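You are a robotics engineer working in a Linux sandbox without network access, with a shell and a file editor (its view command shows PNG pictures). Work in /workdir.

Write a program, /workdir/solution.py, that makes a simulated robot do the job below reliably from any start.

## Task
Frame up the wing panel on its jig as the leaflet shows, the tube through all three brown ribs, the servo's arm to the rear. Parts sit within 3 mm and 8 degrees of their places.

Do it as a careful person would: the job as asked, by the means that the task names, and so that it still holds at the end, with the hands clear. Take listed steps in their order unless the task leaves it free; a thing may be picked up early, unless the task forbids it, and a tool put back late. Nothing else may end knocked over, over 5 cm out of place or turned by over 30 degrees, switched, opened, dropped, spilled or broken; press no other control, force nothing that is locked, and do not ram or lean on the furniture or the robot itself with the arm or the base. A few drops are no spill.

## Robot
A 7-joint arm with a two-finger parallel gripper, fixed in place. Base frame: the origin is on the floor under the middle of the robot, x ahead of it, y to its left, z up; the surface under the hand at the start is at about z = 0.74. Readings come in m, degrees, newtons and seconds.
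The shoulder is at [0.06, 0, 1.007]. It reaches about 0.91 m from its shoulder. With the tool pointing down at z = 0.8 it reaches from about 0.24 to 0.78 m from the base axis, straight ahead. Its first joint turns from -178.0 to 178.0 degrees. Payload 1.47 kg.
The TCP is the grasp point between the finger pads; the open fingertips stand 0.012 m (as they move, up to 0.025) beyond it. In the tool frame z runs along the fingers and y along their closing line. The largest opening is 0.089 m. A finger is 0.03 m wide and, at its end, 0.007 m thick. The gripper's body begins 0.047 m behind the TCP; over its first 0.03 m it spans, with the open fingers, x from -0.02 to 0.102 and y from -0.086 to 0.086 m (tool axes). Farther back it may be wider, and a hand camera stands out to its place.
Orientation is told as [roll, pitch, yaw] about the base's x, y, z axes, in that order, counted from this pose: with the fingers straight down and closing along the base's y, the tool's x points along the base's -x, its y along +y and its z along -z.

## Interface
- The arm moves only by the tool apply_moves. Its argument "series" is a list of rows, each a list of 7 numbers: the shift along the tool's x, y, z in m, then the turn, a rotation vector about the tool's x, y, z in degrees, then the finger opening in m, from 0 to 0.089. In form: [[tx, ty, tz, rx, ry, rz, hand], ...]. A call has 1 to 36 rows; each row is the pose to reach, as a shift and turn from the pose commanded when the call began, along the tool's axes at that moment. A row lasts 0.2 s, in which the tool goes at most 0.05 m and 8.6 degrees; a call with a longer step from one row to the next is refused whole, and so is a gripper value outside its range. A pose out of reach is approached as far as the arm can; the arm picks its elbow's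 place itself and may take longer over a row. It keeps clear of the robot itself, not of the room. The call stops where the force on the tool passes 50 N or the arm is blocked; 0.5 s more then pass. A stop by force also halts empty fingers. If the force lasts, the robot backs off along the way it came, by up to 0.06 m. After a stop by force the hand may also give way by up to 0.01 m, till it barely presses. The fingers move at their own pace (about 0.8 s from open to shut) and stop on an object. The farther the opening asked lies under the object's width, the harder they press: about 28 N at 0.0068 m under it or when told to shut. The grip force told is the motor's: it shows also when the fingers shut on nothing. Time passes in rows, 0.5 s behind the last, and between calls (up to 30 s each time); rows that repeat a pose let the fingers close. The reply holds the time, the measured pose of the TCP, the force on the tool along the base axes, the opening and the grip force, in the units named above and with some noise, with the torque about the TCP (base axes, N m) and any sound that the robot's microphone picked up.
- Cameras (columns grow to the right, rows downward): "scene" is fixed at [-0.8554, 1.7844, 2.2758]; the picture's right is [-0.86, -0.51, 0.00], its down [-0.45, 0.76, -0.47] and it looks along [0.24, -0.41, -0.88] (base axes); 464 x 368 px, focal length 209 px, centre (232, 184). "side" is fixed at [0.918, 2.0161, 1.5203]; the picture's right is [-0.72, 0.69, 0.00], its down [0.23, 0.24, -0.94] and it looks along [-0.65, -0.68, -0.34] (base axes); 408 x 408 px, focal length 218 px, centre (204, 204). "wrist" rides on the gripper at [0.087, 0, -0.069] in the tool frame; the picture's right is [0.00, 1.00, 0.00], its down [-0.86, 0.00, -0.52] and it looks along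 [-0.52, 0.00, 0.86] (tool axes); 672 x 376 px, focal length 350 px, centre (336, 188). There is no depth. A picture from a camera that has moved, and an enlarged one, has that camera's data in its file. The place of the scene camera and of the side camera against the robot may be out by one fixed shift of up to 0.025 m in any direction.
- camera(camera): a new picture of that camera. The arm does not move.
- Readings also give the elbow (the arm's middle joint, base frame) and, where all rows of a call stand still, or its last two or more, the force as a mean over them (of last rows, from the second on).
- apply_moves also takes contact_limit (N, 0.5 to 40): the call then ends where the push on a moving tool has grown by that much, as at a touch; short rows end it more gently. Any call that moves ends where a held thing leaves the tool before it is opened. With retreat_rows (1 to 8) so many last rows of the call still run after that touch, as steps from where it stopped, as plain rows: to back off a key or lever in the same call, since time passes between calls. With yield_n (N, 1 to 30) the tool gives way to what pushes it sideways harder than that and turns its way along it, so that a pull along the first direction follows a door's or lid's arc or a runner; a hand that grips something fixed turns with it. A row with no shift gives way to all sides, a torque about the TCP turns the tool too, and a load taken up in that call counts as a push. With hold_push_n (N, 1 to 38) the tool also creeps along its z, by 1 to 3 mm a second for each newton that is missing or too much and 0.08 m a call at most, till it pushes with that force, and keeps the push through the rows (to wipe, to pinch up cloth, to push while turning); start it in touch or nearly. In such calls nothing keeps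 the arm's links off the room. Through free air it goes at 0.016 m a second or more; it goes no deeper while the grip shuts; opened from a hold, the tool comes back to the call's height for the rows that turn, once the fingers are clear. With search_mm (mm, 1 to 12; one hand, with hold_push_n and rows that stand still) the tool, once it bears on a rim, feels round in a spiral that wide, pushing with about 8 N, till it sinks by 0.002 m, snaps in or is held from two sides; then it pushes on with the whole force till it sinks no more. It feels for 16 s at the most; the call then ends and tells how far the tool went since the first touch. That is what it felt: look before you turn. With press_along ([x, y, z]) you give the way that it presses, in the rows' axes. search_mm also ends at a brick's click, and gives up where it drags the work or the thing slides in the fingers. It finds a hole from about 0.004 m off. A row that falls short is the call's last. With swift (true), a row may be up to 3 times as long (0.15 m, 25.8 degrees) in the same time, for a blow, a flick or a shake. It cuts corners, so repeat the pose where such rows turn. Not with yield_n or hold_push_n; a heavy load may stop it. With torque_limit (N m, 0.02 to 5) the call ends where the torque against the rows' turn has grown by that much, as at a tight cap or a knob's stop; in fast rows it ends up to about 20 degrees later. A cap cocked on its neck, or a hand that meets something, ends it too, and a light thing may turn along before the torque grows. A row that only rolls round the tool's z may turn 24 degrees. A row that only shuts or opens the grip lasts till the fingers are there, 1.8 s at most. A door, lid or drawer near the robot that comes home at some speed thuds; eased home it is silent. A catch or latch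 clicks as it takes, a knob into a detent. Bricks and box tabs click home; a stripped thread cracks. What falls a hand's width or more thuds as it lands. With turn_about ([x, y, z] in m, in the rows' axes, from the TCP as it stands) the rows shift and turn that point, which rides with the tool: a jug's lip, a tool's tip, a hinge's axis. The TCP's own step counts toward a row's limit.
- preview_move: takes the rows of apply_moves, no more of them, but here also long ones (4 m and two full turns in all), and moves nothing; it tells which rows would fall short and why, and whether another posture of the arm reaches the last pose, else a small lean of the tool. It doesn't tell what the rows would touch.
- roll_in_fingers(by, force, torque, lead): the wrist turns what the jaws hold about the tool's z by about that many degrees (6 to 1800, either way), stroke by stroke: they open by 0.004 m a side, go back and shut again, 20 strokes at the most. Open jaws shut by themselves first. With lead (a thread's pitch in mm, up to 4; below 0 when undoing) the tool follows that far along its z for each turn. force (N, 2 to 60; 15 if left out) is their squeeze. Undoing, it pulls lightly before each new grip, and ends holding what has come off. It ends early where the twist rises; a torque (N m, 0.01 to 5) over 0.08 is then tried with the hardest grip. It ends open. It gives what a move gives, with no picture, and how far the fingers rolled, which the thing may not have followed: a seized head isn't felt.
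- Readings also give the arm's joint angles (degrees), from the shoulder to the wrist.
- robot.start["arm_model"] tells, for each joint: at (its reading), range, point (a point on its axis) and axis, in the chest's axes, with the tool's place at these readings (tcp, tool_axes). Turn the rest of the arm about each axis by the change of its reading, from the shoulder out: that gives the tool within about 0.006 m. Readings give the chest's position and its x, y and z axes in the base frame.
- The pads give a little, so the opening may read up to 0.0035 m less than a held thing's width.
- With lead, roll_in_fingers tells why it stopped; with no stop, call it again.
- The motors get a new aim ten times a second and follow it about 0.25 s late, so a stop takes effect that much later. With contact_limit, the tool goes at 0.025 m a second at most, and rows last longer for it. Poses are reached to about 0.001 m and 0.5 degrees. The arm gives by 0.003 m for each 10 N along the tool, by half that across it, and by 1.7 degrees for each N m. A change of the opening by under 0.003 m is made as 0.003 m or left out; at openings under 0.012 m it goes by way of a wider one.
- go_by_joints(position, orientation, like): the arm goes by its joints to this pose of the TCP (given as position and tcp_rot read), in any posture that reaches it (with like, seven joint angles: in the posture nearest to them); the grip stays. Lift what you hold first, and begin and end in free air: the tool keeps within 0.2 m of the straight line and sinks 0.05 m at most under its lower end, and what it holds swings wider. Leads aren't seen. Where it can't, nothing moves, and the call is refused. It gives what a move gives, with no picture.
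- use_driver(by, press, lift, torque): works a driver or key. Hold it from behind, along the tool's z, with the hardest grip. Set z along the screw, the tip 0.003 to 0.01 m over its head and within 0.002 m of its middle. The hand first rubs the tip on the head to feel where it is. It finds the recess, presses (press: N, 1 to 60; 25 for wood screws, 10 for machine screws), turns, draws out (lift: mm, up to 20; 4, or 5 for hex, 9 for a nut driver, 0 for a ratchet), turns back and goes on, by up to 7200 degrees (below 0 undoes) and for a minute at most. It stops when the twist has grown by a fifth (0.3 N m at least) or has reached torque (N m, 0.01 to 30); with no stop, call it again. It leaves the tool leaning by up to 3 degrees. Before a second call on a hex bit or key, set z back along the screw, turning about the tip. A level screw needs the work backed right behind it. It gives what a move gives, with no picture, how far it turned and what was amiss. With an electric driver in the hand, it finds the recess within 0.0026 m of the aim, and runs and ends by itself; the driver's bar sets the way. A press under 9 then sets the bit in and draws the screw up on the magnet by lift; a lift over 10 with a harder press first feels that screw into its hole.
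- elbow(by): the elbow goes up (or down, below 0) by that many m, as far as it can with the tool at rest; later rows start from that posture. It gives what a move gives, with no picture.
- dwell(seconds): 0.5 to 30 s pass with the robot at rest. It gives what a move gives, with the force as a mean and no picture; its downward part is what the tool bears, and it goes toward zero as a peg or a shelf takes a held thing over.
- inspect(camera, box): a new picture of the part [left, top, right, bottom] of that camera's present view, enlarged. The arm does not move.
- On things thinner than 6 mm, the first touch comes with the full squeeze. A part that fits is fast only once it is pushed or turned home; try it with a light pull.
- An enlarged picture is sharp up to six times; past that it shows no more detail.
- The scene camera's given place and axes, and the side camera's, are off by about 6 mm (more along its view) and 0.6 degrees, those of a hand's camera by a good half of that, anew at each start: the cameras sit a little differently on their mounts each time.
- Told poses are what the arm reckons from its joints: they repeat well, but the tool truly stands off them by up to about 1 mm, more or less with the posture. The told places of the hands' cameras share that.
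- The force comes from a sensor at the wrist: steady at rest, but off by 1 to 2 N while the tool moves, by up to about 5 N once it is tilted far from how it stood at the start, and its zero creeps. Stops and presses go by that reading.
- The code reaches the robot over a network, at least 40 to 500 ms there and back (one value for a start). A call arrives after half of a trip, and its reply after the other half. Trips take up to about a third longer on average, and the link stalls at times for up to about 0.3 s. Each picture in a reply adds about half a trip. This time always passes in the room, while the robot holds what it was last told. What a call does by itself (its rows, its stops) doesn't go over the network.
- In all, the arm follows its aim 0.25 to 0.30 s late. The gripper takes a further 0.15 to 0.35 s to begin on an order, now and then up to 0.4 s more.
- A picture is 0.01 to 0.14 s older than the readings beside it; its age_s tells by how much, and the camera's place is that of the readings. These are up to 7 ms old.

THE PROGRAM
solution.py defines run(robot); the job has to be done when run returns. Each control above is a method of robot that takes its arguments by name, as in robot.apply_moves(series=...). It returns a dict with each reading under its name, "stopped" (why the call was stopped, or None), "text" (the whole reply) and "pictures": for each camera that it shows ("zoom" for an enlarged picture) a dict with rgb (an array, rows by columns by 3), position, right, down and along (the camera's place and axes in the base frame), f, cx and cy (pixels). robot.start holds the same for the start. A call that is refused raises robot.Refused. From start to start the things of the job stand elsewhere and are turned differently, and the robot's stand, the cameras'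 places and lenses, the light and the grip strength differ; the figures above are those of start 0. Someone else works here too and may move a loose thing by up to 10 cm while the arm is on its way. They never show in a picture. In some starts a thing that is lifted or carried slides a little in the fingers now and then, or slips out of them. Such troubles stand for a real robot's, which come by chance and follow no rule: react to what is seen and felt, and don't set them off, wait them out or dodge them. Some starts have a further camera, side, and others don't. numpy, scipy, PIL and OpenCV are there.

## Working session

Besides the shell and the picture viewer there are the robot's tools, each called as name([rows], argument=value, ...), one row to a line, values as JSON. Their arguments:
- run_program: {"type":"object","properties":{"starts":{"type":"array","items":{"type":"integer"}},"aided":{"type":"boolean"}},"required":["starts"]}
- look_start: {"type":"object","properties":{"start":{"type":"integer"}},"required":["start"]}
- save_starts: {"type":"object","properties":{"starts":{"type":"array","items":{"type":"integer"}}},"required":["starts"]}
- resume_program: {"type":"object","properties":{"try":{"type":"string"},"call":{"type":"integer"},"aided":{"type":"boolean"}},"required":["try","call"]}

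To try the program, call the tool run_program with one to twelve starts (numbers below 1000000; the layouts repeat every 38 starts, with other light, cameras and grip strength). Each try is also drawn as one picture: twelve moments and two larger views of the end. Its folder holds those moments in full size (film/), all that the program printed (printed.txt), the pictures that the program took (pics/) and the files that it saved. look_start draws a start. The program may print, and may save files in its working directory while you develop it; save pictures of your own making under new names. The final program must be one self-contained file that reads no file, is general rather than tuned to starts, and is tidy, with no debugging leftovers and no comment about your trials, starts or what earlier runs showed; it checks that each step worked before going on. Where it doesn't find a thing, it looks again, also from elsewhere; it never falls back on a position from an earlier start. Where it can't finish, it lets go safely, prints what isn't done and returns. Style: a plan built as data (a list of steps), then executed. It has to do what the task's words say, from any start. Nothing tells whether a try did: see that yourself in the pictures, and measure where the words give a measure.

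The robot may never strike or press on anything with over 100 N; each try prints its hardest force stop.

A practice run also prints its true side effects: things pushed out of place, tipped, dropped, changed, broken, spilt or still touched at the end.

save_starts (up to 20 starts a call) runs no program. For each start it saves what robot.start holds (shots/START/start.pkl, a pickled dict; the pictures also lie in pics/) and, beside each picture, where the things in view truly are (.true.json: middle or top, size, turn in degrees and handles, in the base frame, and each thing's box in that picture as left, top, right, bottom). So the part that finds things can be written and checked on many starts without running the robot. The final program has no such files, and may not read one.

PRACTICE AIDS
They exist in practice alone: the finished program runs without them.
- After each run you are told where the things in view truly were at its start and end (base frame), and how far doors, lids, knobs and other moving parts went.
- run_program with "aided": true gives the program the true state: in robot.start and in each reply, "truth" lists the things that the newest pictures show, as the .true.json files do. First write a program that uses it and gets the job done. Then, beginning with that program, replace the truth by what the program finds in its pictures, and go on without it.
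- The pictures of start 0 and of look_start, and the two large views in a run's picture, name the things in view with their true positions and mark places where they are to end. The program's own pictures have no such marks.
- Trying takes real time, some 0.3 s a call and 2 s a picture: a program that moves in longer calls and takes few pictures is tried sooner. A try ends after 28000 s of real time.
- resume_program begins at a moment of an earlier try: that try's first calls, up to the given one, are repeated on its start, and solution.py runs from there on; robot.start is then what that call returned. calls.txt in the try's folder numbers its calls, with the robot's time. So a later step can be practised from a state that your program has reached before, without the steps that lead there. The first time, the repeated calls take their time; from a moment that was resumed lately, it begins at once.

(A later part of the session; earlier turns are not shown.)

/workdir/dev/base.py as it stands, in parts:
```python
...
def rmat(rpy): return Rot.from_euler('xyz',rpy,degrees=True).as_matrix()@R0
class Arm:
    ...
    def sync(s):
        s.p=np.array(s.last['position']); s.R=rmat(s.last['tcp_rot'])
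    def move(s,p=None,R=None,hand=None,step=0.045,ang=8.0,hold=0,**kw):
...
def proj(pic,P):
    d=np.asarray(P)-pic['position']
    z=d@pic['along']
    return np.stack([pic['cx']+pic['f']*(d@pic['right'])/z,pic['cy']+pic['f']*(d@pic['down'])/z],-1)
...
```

View /workdir/dev/leaf.png

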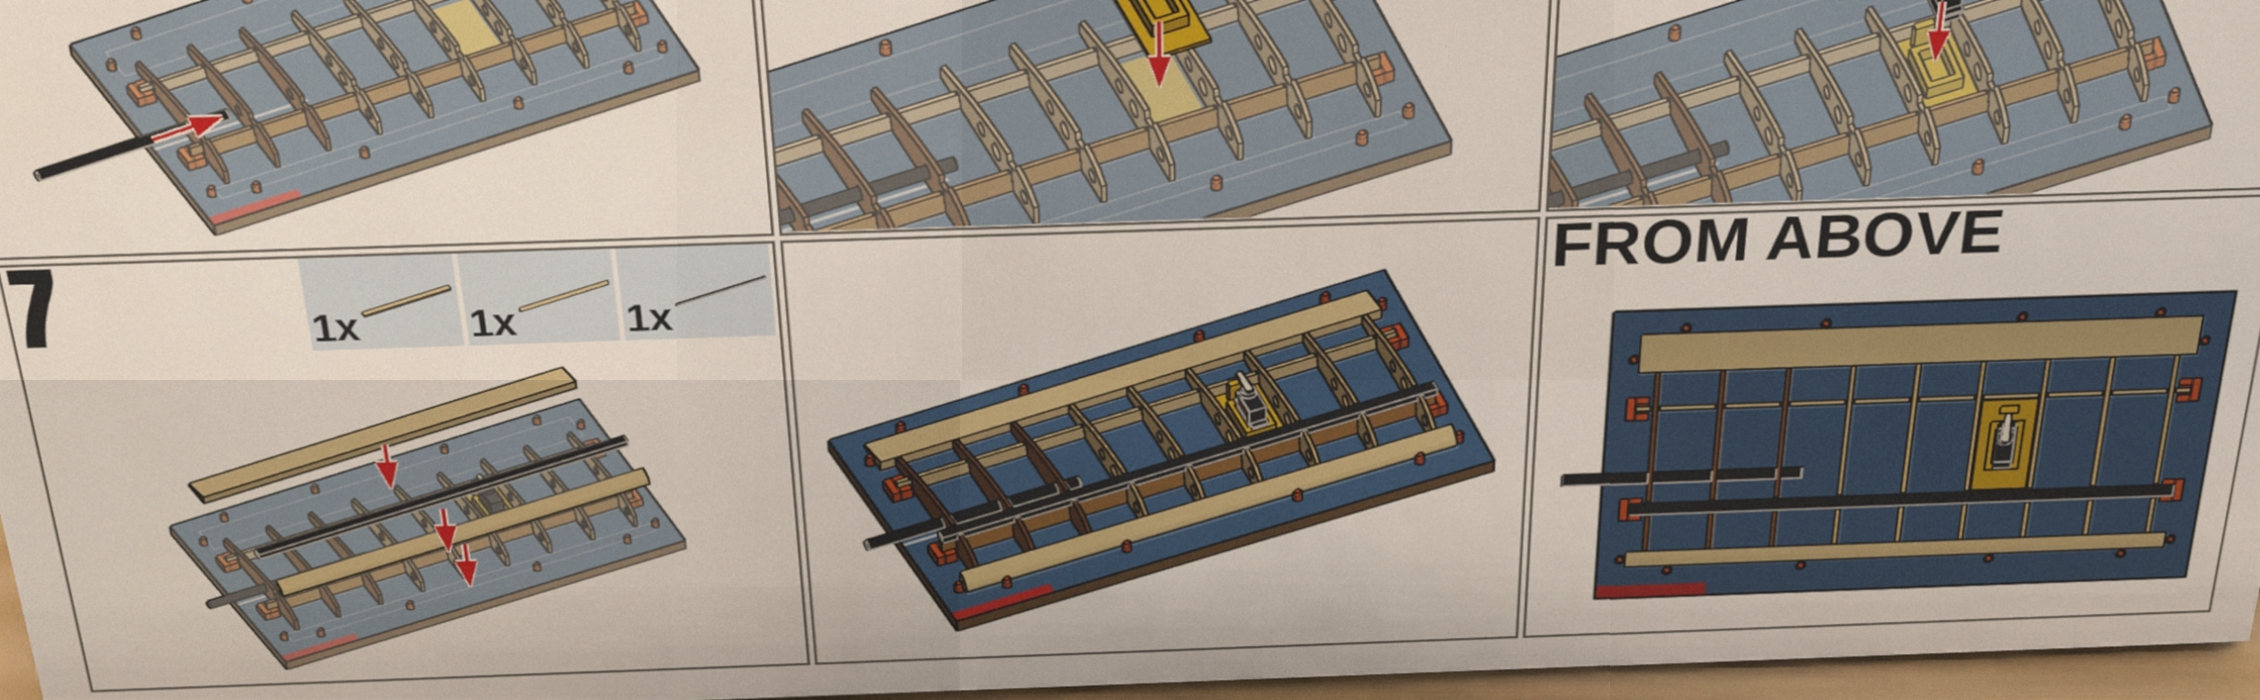

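View /workdir/runs/007_start0/strips.png

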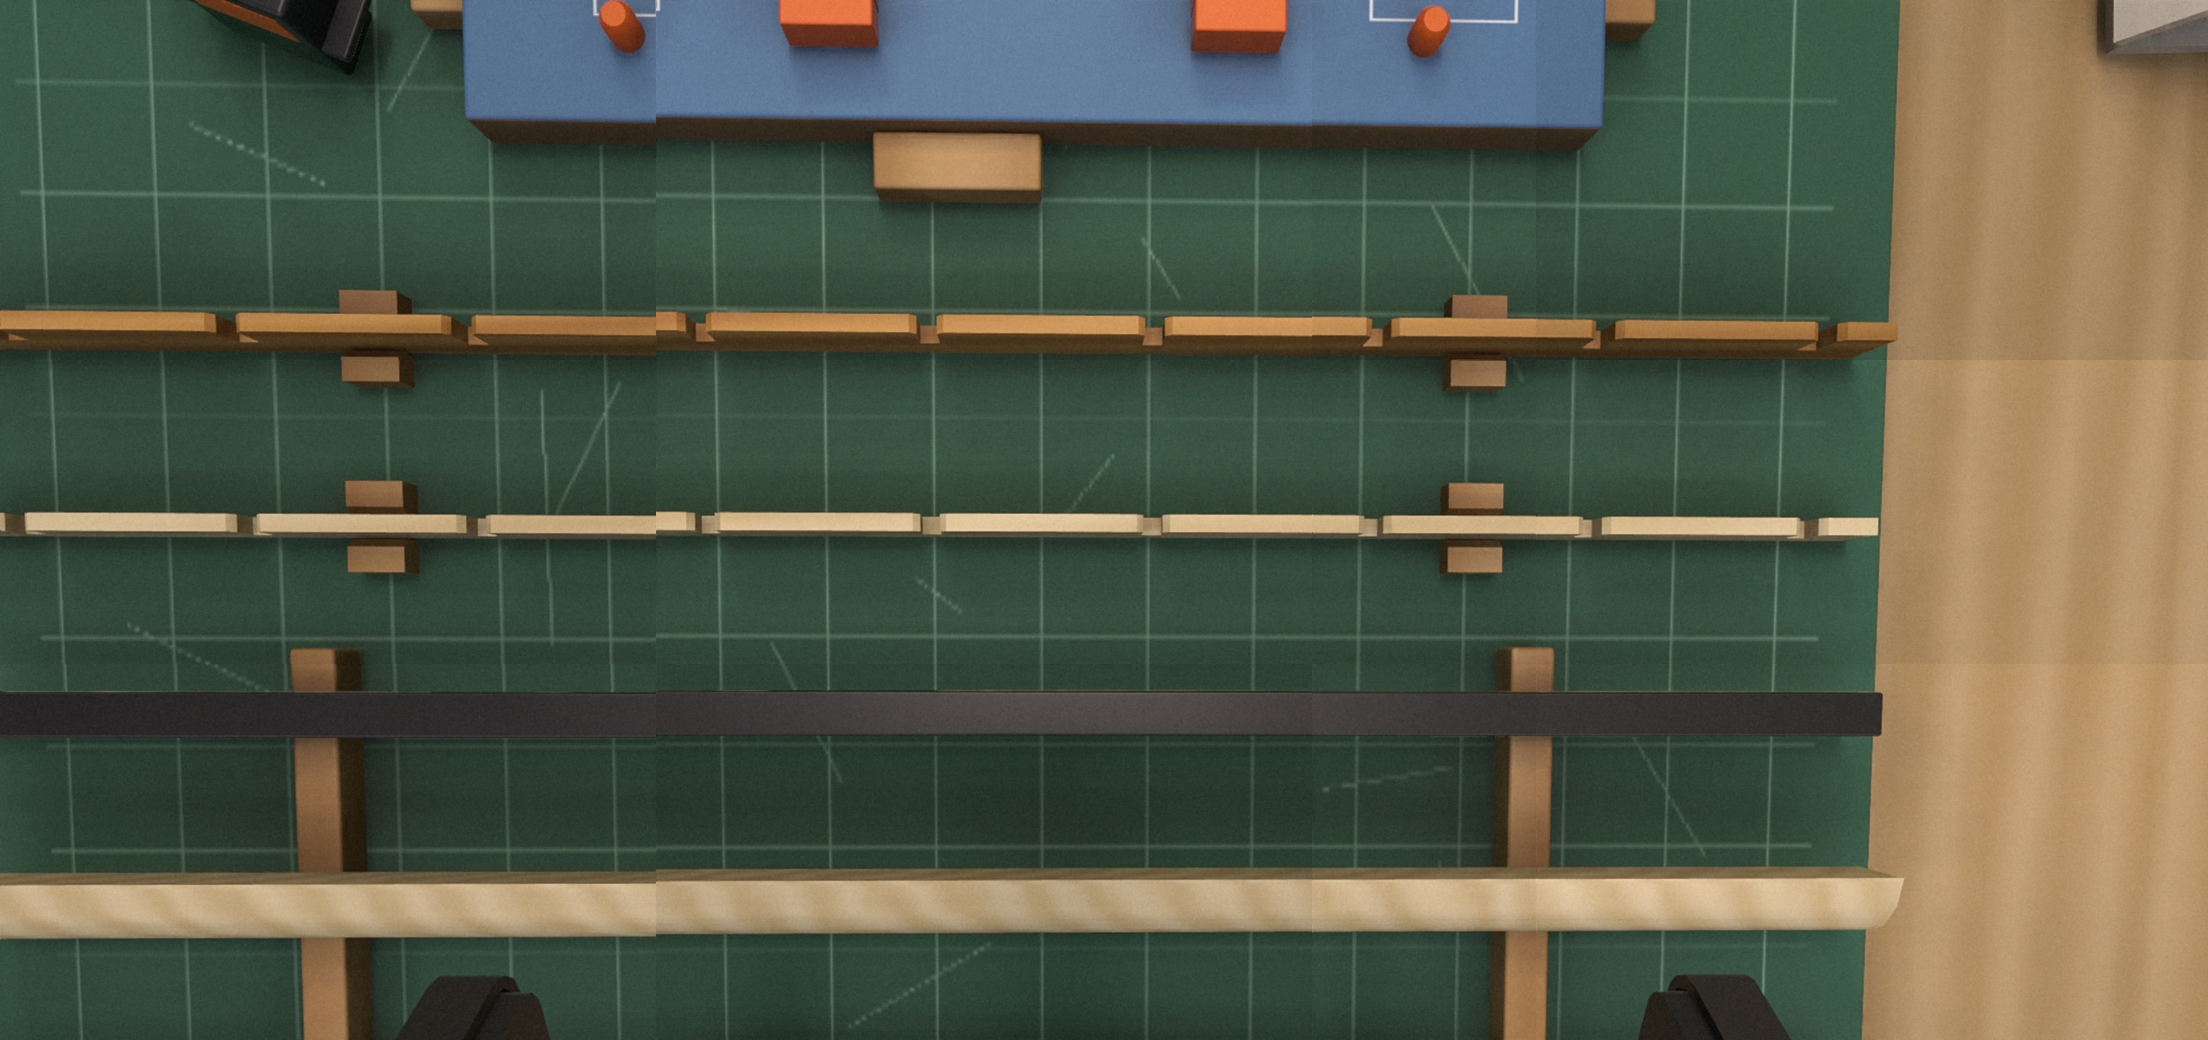

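View /workdir/runs/007_start0/strips2.png

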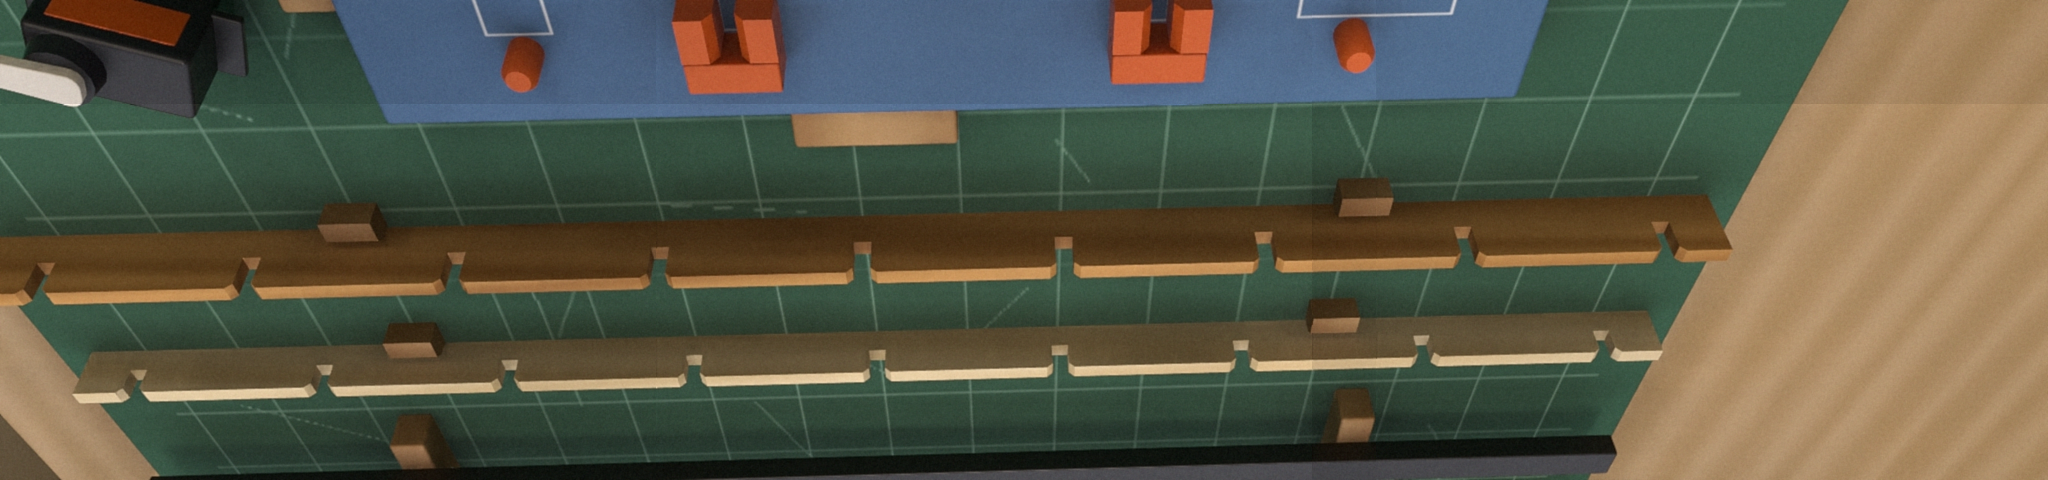

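View /workdir/runs/007_start0/front.png

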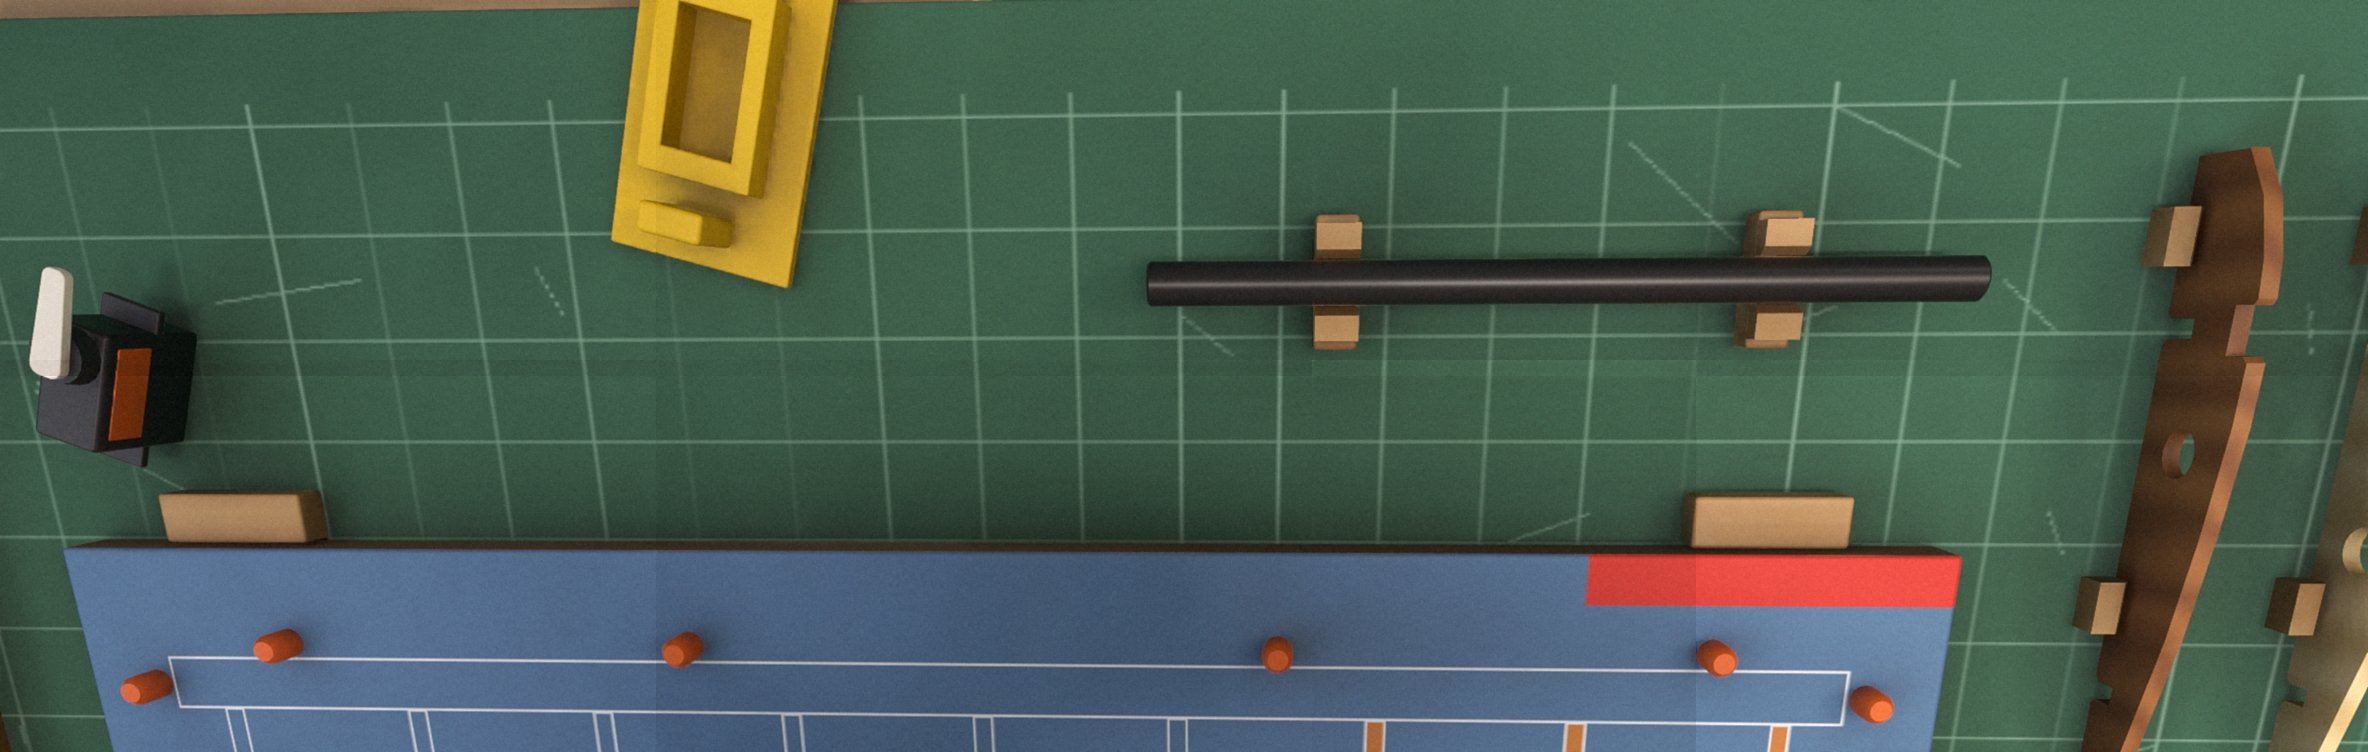

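View /workdir/runs/007_start0/ribside.png

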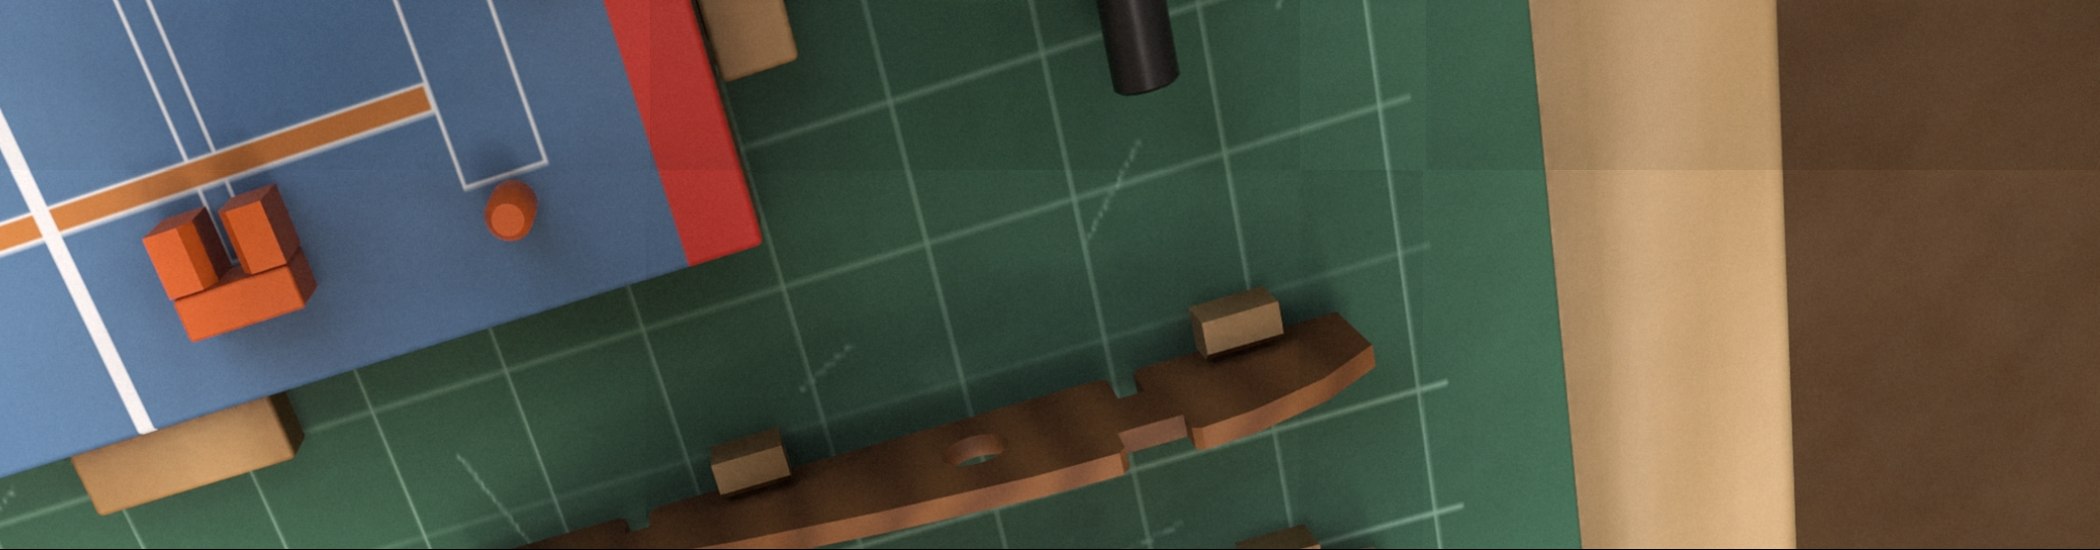

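```bash
cd /workdir; cat > dev/kin.py <<'E'
import numpy as np,pickle
from scipy.spatial.transform import Rotation as Rot
def zero_model(m):
    pts=np.array(m['point']);ax=np.array(m['axis']);ax/=np.linalg.norm(ax,axis=1)[:,None]
    tcp=np.array(m['tcp']);T=np.array(m['tool_axes']).T
    q=-np.radians(m['at'])
    pts=pts.copy()
    for i in range(7):
        R=Rot.from_rotvec(ax[i]*q[i]).as_matrix();c=pts[i].copy()
        pts[i+1:]=(pts[i+1:]-c)@R.T+c; ax[i+1:]=ax[i+1:]@R.T; tcp=R@(tcp-c)+c;T=R@T
    return pts,ax,tcp,T
if __name__=='__main__':
    np.set_printoptions(precision=4,suppress=True,linewidth=150)
    for s in range(38):
        d=pickle.load(open(f'/workdir/shots/{s}/start.pkl','rb'))
        z=zero_model(d['arm_model'])
        if s<2: print(*z,sep='\n')
        w=d['pictures']['wrist']
        R=Rot.from_euler('xyz',d['tcp_rot'],degrees=True).as_matrix()@np.diag([-1,1,-1])
        print(s,d['chest position'],z[2],d['joint angles'],R.T@(w['position']-d['position']),R.T@w['along'],list(d['pictures']))
E
python3 dev/kin.py
```

```text
[[ 0.06    0.      0.    ]
 [ 0.06    0.      0.    ]
 [ 0.0601  0.      0.293 ]
 [ 0.1125 -0.      0.293 ]
 [ 0.0349  0.      0.6355]
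 [ 0.0349  0.      0.6355]
 [-0.0411 -0.      0.7326]]
[[ 0.      0.      1.    ]
 [-0.0001  1.      0.    ]
 [ 0.0001  0.      1.    ]
 [-0.0001  1.      0.    ]
 [ 0.     -0.0001  1.    ]
 [-0.0001  1.      0.    ]
 [ 0.     -0.0001  1.    ]]
[-0.0411 -0.      0.8824]
[[-1.      0.0001  0.    ]
 [-0.0001 -1.     -0.0001]
 [ 0.     -0.0001  1.    ]]
0 [-0.0, 0.0, 1.0071] [-0.0411 -0.      0.8824] [65.6, -16.0, -30.7, 116.5, -8.3, 77.4, -142.3] [ 0.0878 -0.0005 -0.0696] [-0.5166 -0.0003  0.8562] ['scene', 'wrist', 'side']
[[ 0.06    0.      0.    ]
 [ 0.06    0.      0.    ]
 [ 0.0599 -0.      0.293 ]
 [ 0.1125 -0.0001  0.293 ]
 [ 0.035  -0.      0.6355]
 [ 0.035  -0.      0.6355]
 [-0.041  -0.0001  0.7325]]
[[ 0.      0.      1.    ]
 [-0.      1.      0.    ]
 [-0.0001  0.      1.    ]
 [ 0.      1.      0.    ]
 [ 0.     -0.0001  1.    ]
 [ 0.0001  1.      0.0001]
 [-0.0001 -0.0001  1.    ]]
[-0.041  -0.0001  0.8823]
[[-1.     -0.0001 -0.0001]
 [ 0.0001 -1.     -0.0001]
 [-0.0001 -0.0001  1.    ]]
1 [-0.0001, -0.0001, 1.007] [-0.041  -0.0001  0.8823] [-45.0, -15.4, 21.2, 116.0, 5.6, 78.5, 154.4] [ 0.0873  0.0011 -0.0698] [-0.5176 -0.0002  0.8557] ['scene', 'wrist', 'side']
2 [0.0, 0.0001, 1.0069] [-0.0411  0.0001  0.8823] [-37.2, 1.3, -2.8, 101.0, 0.2, 77.7, 139.8] [ 0.087   0.001  -0.0697] [-0.5172  0.0017  0.8558] ['scene', 'wrist', 'side']
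3 [-0.0, 0.0, 1.007] [-0.041   0.0001  0.8823] [53.9, -29.8, -21.0, 122.4, -10.0, 85.8, -143.6] [ 0.086  -0.001  -0.0696] [-0.5171  0.0003  0.8559] ['scene', 'wrist', 'side']
4 [0.0002, -0.0002, 1.0069] [-0.041   0.0001  0.8821] [-27.3, -3.8, 1.8, 108.2, 0.1, 75.6, 154.4] [ 0.086  -0.0012 -0.0698] [-0.5171  0.0005  0.8559] ['scene', 'wrist', 'side']
5 [0.0001, -0.0001, 1.007] [-0.041  -0.0001  0.8824] [-47.7, -13.4, 22.0, 109.5, 5.1, 83.0, 153.2] [ 0.0874 -0.0012 -0.0697] [-0.5171 -0.0021  0.856 ] ['scene', 'wrist', 'side']
6 [-0.0001, -0.0, 1.007] [-0.0409 -0.0001  0.8822] [-36.4, -12.3, -2.3, 110.3, -0.5, 82.0, 141.5] [ 0.0867 -0.0017 -0.0696] [-0.5171 -0.0007  0.8559] ['scene', 'wrist', 'side']
7 [0.0, 0.0, 1.0069] [-0.0411 -0.      0.8823] [-103.0, -42.3, 61.4, 117.9, 36.4, 86.6, 128.1] [ 0.0868 -0.0014 -0.0695] [-0.5182  0.0019  0.8553] ['scene', 'wrist', 'side']
8 [0.0, 0.0001, 1.007] [-0.0411  0.0001  0.8824] [-38.1, -12.7, 1.0, 111.8, 0.2, 80.9, 142.9] [ 0.0873 -0.0016 -0.0699] [-0.5191 -0.0007  0.8547] ['scene', 'wrist', 'side']
9 [-0.0001, 0.0, 1.0071] [-0.0411  0.0002  0.8823] [-49.2, -9.3, 22.0, 116.2, 3.6, 72.5, 151.5] [ 0.085  -0.0005 -0.0698] [-0.517   0.0008  0.856 ] ['scene', 'wrist', 'side']
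10 [-0.0003, -0.0002, 1.0071] [-0.0409 -0.0001  0.8823] [71.3, -40.8, -37.3, 124.2, -23.3, 90.2, -138.8] [ 0.0863 -0.001  -0.0695] [-0.516  -0.0009  0.8566] ['scene', 'wrist', 'side']
11 [0.0001, -0.0001, 1.0071] [-0.0408 -0.0001  0.8824] [-52.9, 1.4, -0.7, 97.9, 0.0, 80.6, 126.3] [ 0.0867 -0.0012 -0.0697] [-0.5173  0.0021  0.8558] ['scene', 'wrist', 'side']
12 [0.0, 0.0001, 1.0071] [-0.0411  0.0001  0.8822] [89.0, 61.9, -117.0, 121.2, 52.2, 95.6, 138.9] [ 0.0859 -0.0004 -0.0697] [-0.5167 -0.0009  0.8562] ['scene', 'wrist', 'side']
13 [-0.0, 0.0, 1.0071] [-0.041   0.      0.8823] [31.7, 0.8, 2.7, 104.7, 0.0, 74.5, -145.6] [ 0.0857 -0.0008 -0.0697] [-0.5176  0.0012  0.8557] ['scene', 'wrist', 'side']
14 [0.0001, 0.0, 1.007] [-0.0411  0.0001  0.8823] [40.6, -12.0, 1.5, 110.2, 0.3, 81.8, -138.0] [ 0.0879  0.0002 -0.0698] [-0.5171  0.0009  0.8559] ['scene', 'wrist', 'side']
15 [0.0, -0.0, 1.0072] [-0.0409 -0.0001  0.8823] [40.1, 1.7, 2.2, 98.2, -0.1, 80.1, -137.7] [ 0.0856  0.001  -0.069 ] [-0.5174 -0.0015  0.8558] ['scene', 'wrist', 'side']
16 [-0.0001, -0.0, 1.0068] [-0.0408 -0.0001  0.8823] [-40.6, -14.1, 12.5, 119.4, 3.1, 74.4, 150.6] [ 0.0853  0.0001 -0.0697] [-0.5171  0.0002  0.8559] ['scene', 'wrist', 'side']
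17 [0.0, 0.0002, 1.0069] [-0.0409 -0.0001  0.8824] [52.2, -39.5, -37.8, 121.0, -23.0, 91.9, -159.5] [ 0.0869 -0.0012 -0.0695] [-0.517  -0.0007  0.856 ] ['scene', 'wrist', 'side']
18 [-0.0001, 0.0001, 1.0071] [-0.0409 -0.      0.8822] [-36.1, 0.1, -2.1, 102.8, 0.0, 77.1, 141.8] [ 0.0854 -0.0006 -0.0697] [-0.5163  0.0004  0.8564] ['scene', 'wrist']
19 [-0.0, -0.0, 1.0069] [-0.0409  0.      0.8823] [-37.8, 1.6, -3.5, 104.1, 0.1, 74.3, 138.6] [ 0.0868  0.0015 -0.0696] [-0.5184 -0.0006  0.8552] ['scene', 'wrist', 'side']
20 [-0.0001, 0.0001, 1.0069] [-0.041  -0.0001  0.8823] [89.1, -40.3, -51.0, 119.6, -30.2, 88.7, -133.4] [ 0.087   0.0016 -0.0698] [-0.5176  0.0016  0.8557] ['scene', 'wrist', 'side']
21 [-0.0, 0.0002, 1.0069] [-0.041   0.0001  0.8823] [-41.7, -13.3, 7.9, 113.3, 1.8, 79.8, 145.5] [ 0.086  -0.0006 -0.0696] [-0.5159 -0.      0.8567] ['scene', 'wrist', 'side']
22 [-0.0001, 0.0, 1.007] [-0.041   0.0001  0.8823] [39.7, 2.1, 2.4, 107.3, -0.1, 70.6, -137.9] [ 0.0858  0.0004 -0.0695] [-0.5173 -0.0012  0.8558] ['scene', 'wrist', 'side']
23 [-0.0, -0.0, 1.0071] [-0.0408 -0.      0.8823] [-100.6, -46.9, 62.1, 118.9, 40.2, 88.2, 130.1] [ 0.0871 -0.0014 -0.0696] [-0.5177  0.0009  0.8556] ['scene', 'wrist', 'side']
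24 [0.0002, -0.0002, 1.0071] [-0.0409  0.0001  0.8824] [86.0, -35.9, -70.1, 106.5, -33.6, 87.8, -158.5] [ 0.0878  0.001  -0.0699] [-0.5184 -0.0012  0.8551] ['scene', 'wrist', 'side']
25 [0.0, -0.0, 1.007] [-0.041   0.0001  0.8823] [94.7, -34.5, -58.9, 122.1, -29.5, 79.0, -132.8] [ 0.0855 -0.0002 -0.0698] [-0.5161  0.0001  0.8565] ['scene', 'wrist', 'side']
26 [-0.0, -0.0003, 1.007] [-0.041  -0.0001  0.8822] [34.6, 0.1, 0.6, 105.4, 0.0, 74.6, -144.8] [ 0.0854  0.0005 -0.07  ] [-0.5172  0.0006  0.8558] ['scene', 'wrist', 'side']
27 [0.0002, -0.0001, 1.0071] [-0.0409  0.0001  0.8823] [36.7, 1.3, 2.3, 102.2, -0.1, 76.6, -140.9] [ 0.0878 -0.0004 -0.0697] [-0.5177 -0.0001  0.8555] ['scene', 'wrist', 'side']
28 [0.0, -0.0, 1.0073] [-0.041  -0.0001  0.8822] [-48.9, -5.9, -1.2, 111.5, -0.2, 74.6, 130.0] [ 0.0862 -0.0009 -0.0696] [-0.5174  0.0003  0.8558] ['scene', 'wrist', 'side']
29 [-0.0001, -0.0002, 1.0069] [-0.0409  0.0001  0.8823] [-90.9, 2.9, 47.6, 104.4, -2.3, 73.6, 137.3] [ 0.0869 -0.0016 -0.0697] [-0.5171  0.0007  0.8559] ['scene', 'wrist']
30 [0.0001, 0.0001, 1.0069] [-0.0411  0.0001  0.8824] [-35.9, -12.7, -2.6, 113.8, -0.5, 78.7, 141.6] [ 0.0871  0.001  -0.0696] [-0.5182  0.0011  0.8552] ['scene', 'wrist', 'side']
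31 [-0.0001, 0.0, 1.0071] [-0.0411 -0.      0.8823] [-38.2, -14.0, 12.5, 121.9, 3.1, 71.7, 152.9] [ 0.0862  0.0013 -0.0698] [-0.5175  0.0007  0.8557] ['scene', 'wrist', 'side']
32 [-0.0001, 0.0001, 1.007] [-0.0411  0.0001  0.8822] [-46.0, -24.4, -0.2, 123.5, -0.1, 80.9, 133.8] [ 0.0875  0.0011 -0.0696] [-0.5157 -0.0001  0.8567] ['scene', 'wrist', 'side']
33 [0.0, 0.0, 1.0069] [-0.0411  0.      0.8824] [-34.3, 1.1, -2.8, 105.3, 0.1, 73.5, 142.9] [ 0.0865  0.0012 -0.0701] [-0.5159  0.0009  0.8568] ['scene', 'wrist', 'side']
34 [-0.0002, 0.0001, 1.0071] [-0.0411  0.      0.8822] [78.0, -50.2, -52.3, 128.1, -37.5, 88.6, -140.6] [ 0.0857 -0.0009 -0.0697] [-0.516  -0.      0.8566] ['scene', 'wrist', 'side']
35 [0.0001, 0.0001, 1.007] [-0.0409 -0.      0.8822] [89.7, -38.4, -57.9, 121.1, -31.9, 83.0, -137.2] [ 0.0871  0.0012 -0.0696] [-0.5176  0.0013  0.8557] ['scene', 'wrist', 'side']
36 [0.0001, -0.0001, 1.0069] [-0.0408 -0.      0.8823] [-33.6, -6.1, 7.1, 103.0, 0.8, 83.0, 153.4] [ 0.0862 -0.0009 -0.0696] [-0.5162 -0.0004  0.8565] ['scene', 'wrist', 'side']
37 [0.0, -0.0, 1.007] [-0.041   0.0001  0.8823] [-48.2, -12.9, 23.4, 114.8, 5.2, 77.2, 153.5] [ 0.0862 -0.0017 -0.0697] [-0.5178 -0.0017  0.8555] ['scene', 'wrist', 'side']
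```

```bash
cd /workdir; cat >> dev/base.py <<'E'
def brief(r):
    return {k:r.get(k) for k in ['time','position','tcp_rot','contact_force','grip_width','gripper_force','joint angles','stopped']}
def zoom(robot,name,cx,cy,Z):
    w,h=672/Z,376/Z
    x=min(max(cx-w/2,0),672-w);y=min(max(cy-h/2,0),376-h)
    r=robot.inspect(camera='wrist',box=[int(x),int(y),int(x+w),int(y+h)])
    p=r['pictures']['zoom']; pickle.dump(p,open(name+'.pkl','wb')); cv2.imwrite(name+'.png',p['rgb'][:,:,::-1]); return p
def shot(a,name):
    r=a.r.camera(camera='wrist'); p=r['pictures']['wrist']; p=dict(p); p['tcp']=a.last['position'];p['rot']=a.last['tcp_rot'];p['q']=a.last['joint angles']
    pickle.dump(p,open(name+'.pkl','wb')); cv2.imwrite(name+'.png',p['rgb'][:,:,::-1]); return p
def zoomat(a,name,P,Z):
    p=a.r.camera(camera='wrist')['pictures']['wrist']
    u,v=proj(p,P); return zoom(a.r,name,u,v,Z)
E
cat dev/base.py > solution.py; cat >> solution.py <<'E'
def run(robot):
    a=Arm(robot)
    r=robot.go_by_joints(position=[0.5,-0.09,1.0],orientation=[0,0,180],like=[-10,0,0,105,0,75,-10]); print(r['text'])
    for i in range(4):
        r=robot.dwell(seconds=0.5); print(brief(r))
    print(r['text'])
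    a.last=r;a.sync()
    k=0
    for p,rpy in [([.55,-.09,.98],[0,0,180]),([.55,-.09,.88],[0,0,180]),([.55,-.09,.82],[0,0,180]),([.52,-.09,.90],[0,0,180]),([.52,-.09,.90],[0,0,225]),([.52,-.09,.90],[0,0,270]),([.52,-.09,.90],[0,0,315]),([.52,-.09,.90],[0,0,135]),([.52,-.09,.90],[0,0,90]),([.52,-.09,.90],[0,0,45]),([.52,-.09,.90],[0,20,180]),([.52,.05,.85],[0,0,180]),([.52,-.22,.85],[0,0,180])]:
        if abs(rpy[2]-135)<1: a.move(p,rmat([0,0,225]))
        r=a.move(p,rmat(rpy)); print('want',p,rpy); print(brief(r))
        if 'short' in r['text']: print(r['text'])
        for i in range(3):
            a.last=r=robot.dwell(seconds=0.5); print('   ',brief(r))
        shot(a,f'cal{k:02d}'); k+=1
    a.move([.55,-.09,.88],rmat([0,0,180]))
    for w in [0.089,0.06,0.04,0.025,0.014,0.008,0.003,0.0]:
        r=a.move(hand=w); print(w,brief(r)); a.last=r=robot.dwell(seconds=0.5); print('   ',brief(r))
        shot(a,f'fin{int(w*1000):02d}')
        if w<0.03: zoom(robot,f'finz{int(w*1000):02d}',336,300,3)
E
```

```text
(no output)
```

run_program(starts=[0])

```text
start 0: the program ran to its end; ended at 97 s after 101 calls; force stops 0; side effects: none; picture: runs/008_start0/film.png
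truly, at the start (base frame, m): tall slotted spar middle [0.5, -0.316, 0.757], turned 0.0 degrees; root rib middle [0.411, 0.248, 0.761], turned -90.0 degrees; root rib middle [0.576, 0.211, 0.761], turned -90.0 degrees; root rib middle [0.411, 0.137, 0.761], turned -90.0 degrees; wing rib middle [0.411, 0.285, 0.761], turned -90.0 degrees; wing rib middle [0.411, 0.211, 0.761], turned -90.0 degrees; wing rib middle [0.411, 0.174, 0.761], turned -90.0 degrees; wing rib middle [0.576, 0.285, 0.761], turned -90.0 degrees; wing rib middle [0.576, 0.248, 0.761], turned -90.0 degrees; wing rib middle [0.576, 0.174, 0.761], turned -90.0 degrees; carbon joiner tube middle [0.37, 0.02, 0.761], turned -90.0 degrees; carbon top spar middle [0.5, -0.384, 0.762], turned 0.0 degrees; leading edge strip middle [0.5, -0.418, 0.766], turned 0.0 degrees; trailing edge strip middle [0.5, -0.464, 0.763], turned 0.0 degrees; sunscreen middle [0.365, 0.535, 0.781], turned -100.0 degrees; wing jig middle [0.52, -0.09, 0.759], turned -90.0 degrees
truly, at the end (base frame, m): tall slotted spar middle [0.5, -0.316, 0.757], turned 0.0 degrees; low slotted spar middle [0.5, -0.35, 0.755], turned 0.0 degrees; root rib middle [0.576, 0.211, 0.761], turned -90.0 degrees; root rib middle [0.411, 0.137, 0.761], turned -90.0 degrees; wing rib middle [0.411, 0.285, 0.761], turned -90.0 degrees; wing rib middle [0.411, 0.211, 0.761], turned -90.0 degrees; wing rib middle [0.411, 0.174, 0.761], turned -90.0 degrees; wing rib middle [0.576, 0.285, 0.761], turned -90.0 degrees; wing rib middle [0.576, 0.174, 0.761], turned -90.0 degrees; carbon joiner tube middle [0.37, 0.02, 0.761], turned -90.0 degrees; servo mount middle [0.335, -0.135, 0.759], turned -105.0 degrees; wing servo middle [0.384,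 -0.258, 0.764], turned 70.0 degrees; carbon top spar middle [0.5, -0.384, 0.762], turned 0.0 degrees; leading edge strip middle [0.5, -0.418, 0.766], turned 0.0 degrees; trailing edge strip middle [0.5, -0.464, 0.763], turned 0.0 degrees; wing jig middle [0.52, -0.09, 0.759], turned -90.0 degrees
 -9.0, 118.1, 2.5, 50.7, -11.9], 'stopped': None}
0.025 {'time': 86.1, 'position': [0.55, -0.0902, 0.8803], 'tcp_rot': [-0.2, 0.0, 179.7], 'contact_force': [-0.2, -0.2, 0.2], 'grip_width': 0.0248, 'gripper_force': 0.1, 'joint angles': [-1.8, 11.3, -9.0, 118.1, 2.5, 50.7, -11.9], 'stopped': None}
    {'time': 87.2, 'position': [0.55, -0.0902, 0.8803], 'tcp_rot': [-0.2, 0.0, 179.7], 'contact_force': [-0.2, -0.2, 0.1], 'grip_width': 0.0248, 'gripper_force': 0.3, 'joint angles': [-1.8, 11.3, -9.0, 118.1, 2.5, 50.7, -11.9], 'stopped': None}
0.014 {'time': 88.3, 'position': [0.55, -0.0902, 0.8803], 'tcp_rot': [-0.2, 0.0, 179.7], 'contact_force': [-0.2, -0.2, 0.0], 'grip_width': 0.0141, 'gripper_force': 0.1, 'joint angles': [-1.8, 11.3, -9.0, 118.1, 2.5, 50.7, -11.9], 'stopped': None}
    {'time': 89.4, 'position': [0.55, -0.0902, 0.8803], 'tcp_rot': [-0.2, 0.0, 179.7], 'contact_force': [-0.2, -0.3, 0.2], 'grip_width': 0.0141, 'gripper_force': 0.1, 'joint angles': [-1.8, 11.3, -9.0, 118.1, 2.5, 50.7, -11.9], 'stopped': None}
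0.008 {'time': 90.6, 'position': [0.55, -0.0902, 0.8803], 'tcp_rot': [-0.2, 0.0, 179.7], 'contact_force': [-0.4, -0.2, 0.2], 'grip_width': 0.008, 'gripper_force': 0.0, 'joint angles': [-1.8, 11.3, -9.0, 118.1, 2.5, 50.7, -11.9], 'stopped': None}
    {'time': 91.6, 'position': [0.55, -0.0902, 0.8803], 'tcp_rot': [-0.2, 0.0, 179.7], 'contact_force': [-0.3, -0.2, 0.4], 'grip_width': 0.008, 'gripper_force': 0.1, 'joint angles': [-1.8, 11.3, -9.0, 118.1, 2.5, 50.7, -11.9], 'stopped': None}
0.003 {'time': 93.5, 'position': [0.55, -0.0902, 0.8803], 'tcp_rot': [-0.2, 0.0, 179.7], 'contact_force': [-0.2, -0.3, 0.3], 'grip_width': 0.004, 'gripper_force': 0.0, 'joint angles': [-1.8, 11.3, -9.0, 118.1, 2.5, 50.7, -11.9], 'stopped': None}
    {'time': 94.5, 'position': [0.55, -0.0902, 0.8803], 'tcp_rot': [-0.2, 0.0, 179.7], 'contact_force': [-0.3, -0.2, 0.3], 'grip_width': 0.004, 'gripper_force': 0.1, 'joint angles': [-1.8, 11.3, -9.0, 118.1, 2.5, 50.7, -11.9], 'stopped': None}
0.0 {'time': 95.9, 'position': [0.55, -0.0902, 0.8803], 'tcp_rot': [-0.2, 0.0, 179.7], 'contact_force': [-0.1, -0.4, 0.3], 'grip_width': 0.0, 'gripper_force': 22.5, 'joint angles': [-1.8, 11.3, -9.0, 118.1, 2.5, 50.7, -11.9], 'stopped': None}
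    {'time': 97.0, 'position': [0.55, -0.0902, 0.8803], 'tcp_rot': [-0.2, 0.0, 179.7], 'contact_force': [-0.3, -0.2, 0.2], 'grip_width': 0.0, 'gripper_force': 22.6, 'joint angles': [-1.8, 11.3, -9.0, 118.1, 2.5, 50.7, -11.9], 'stopped': None}
```

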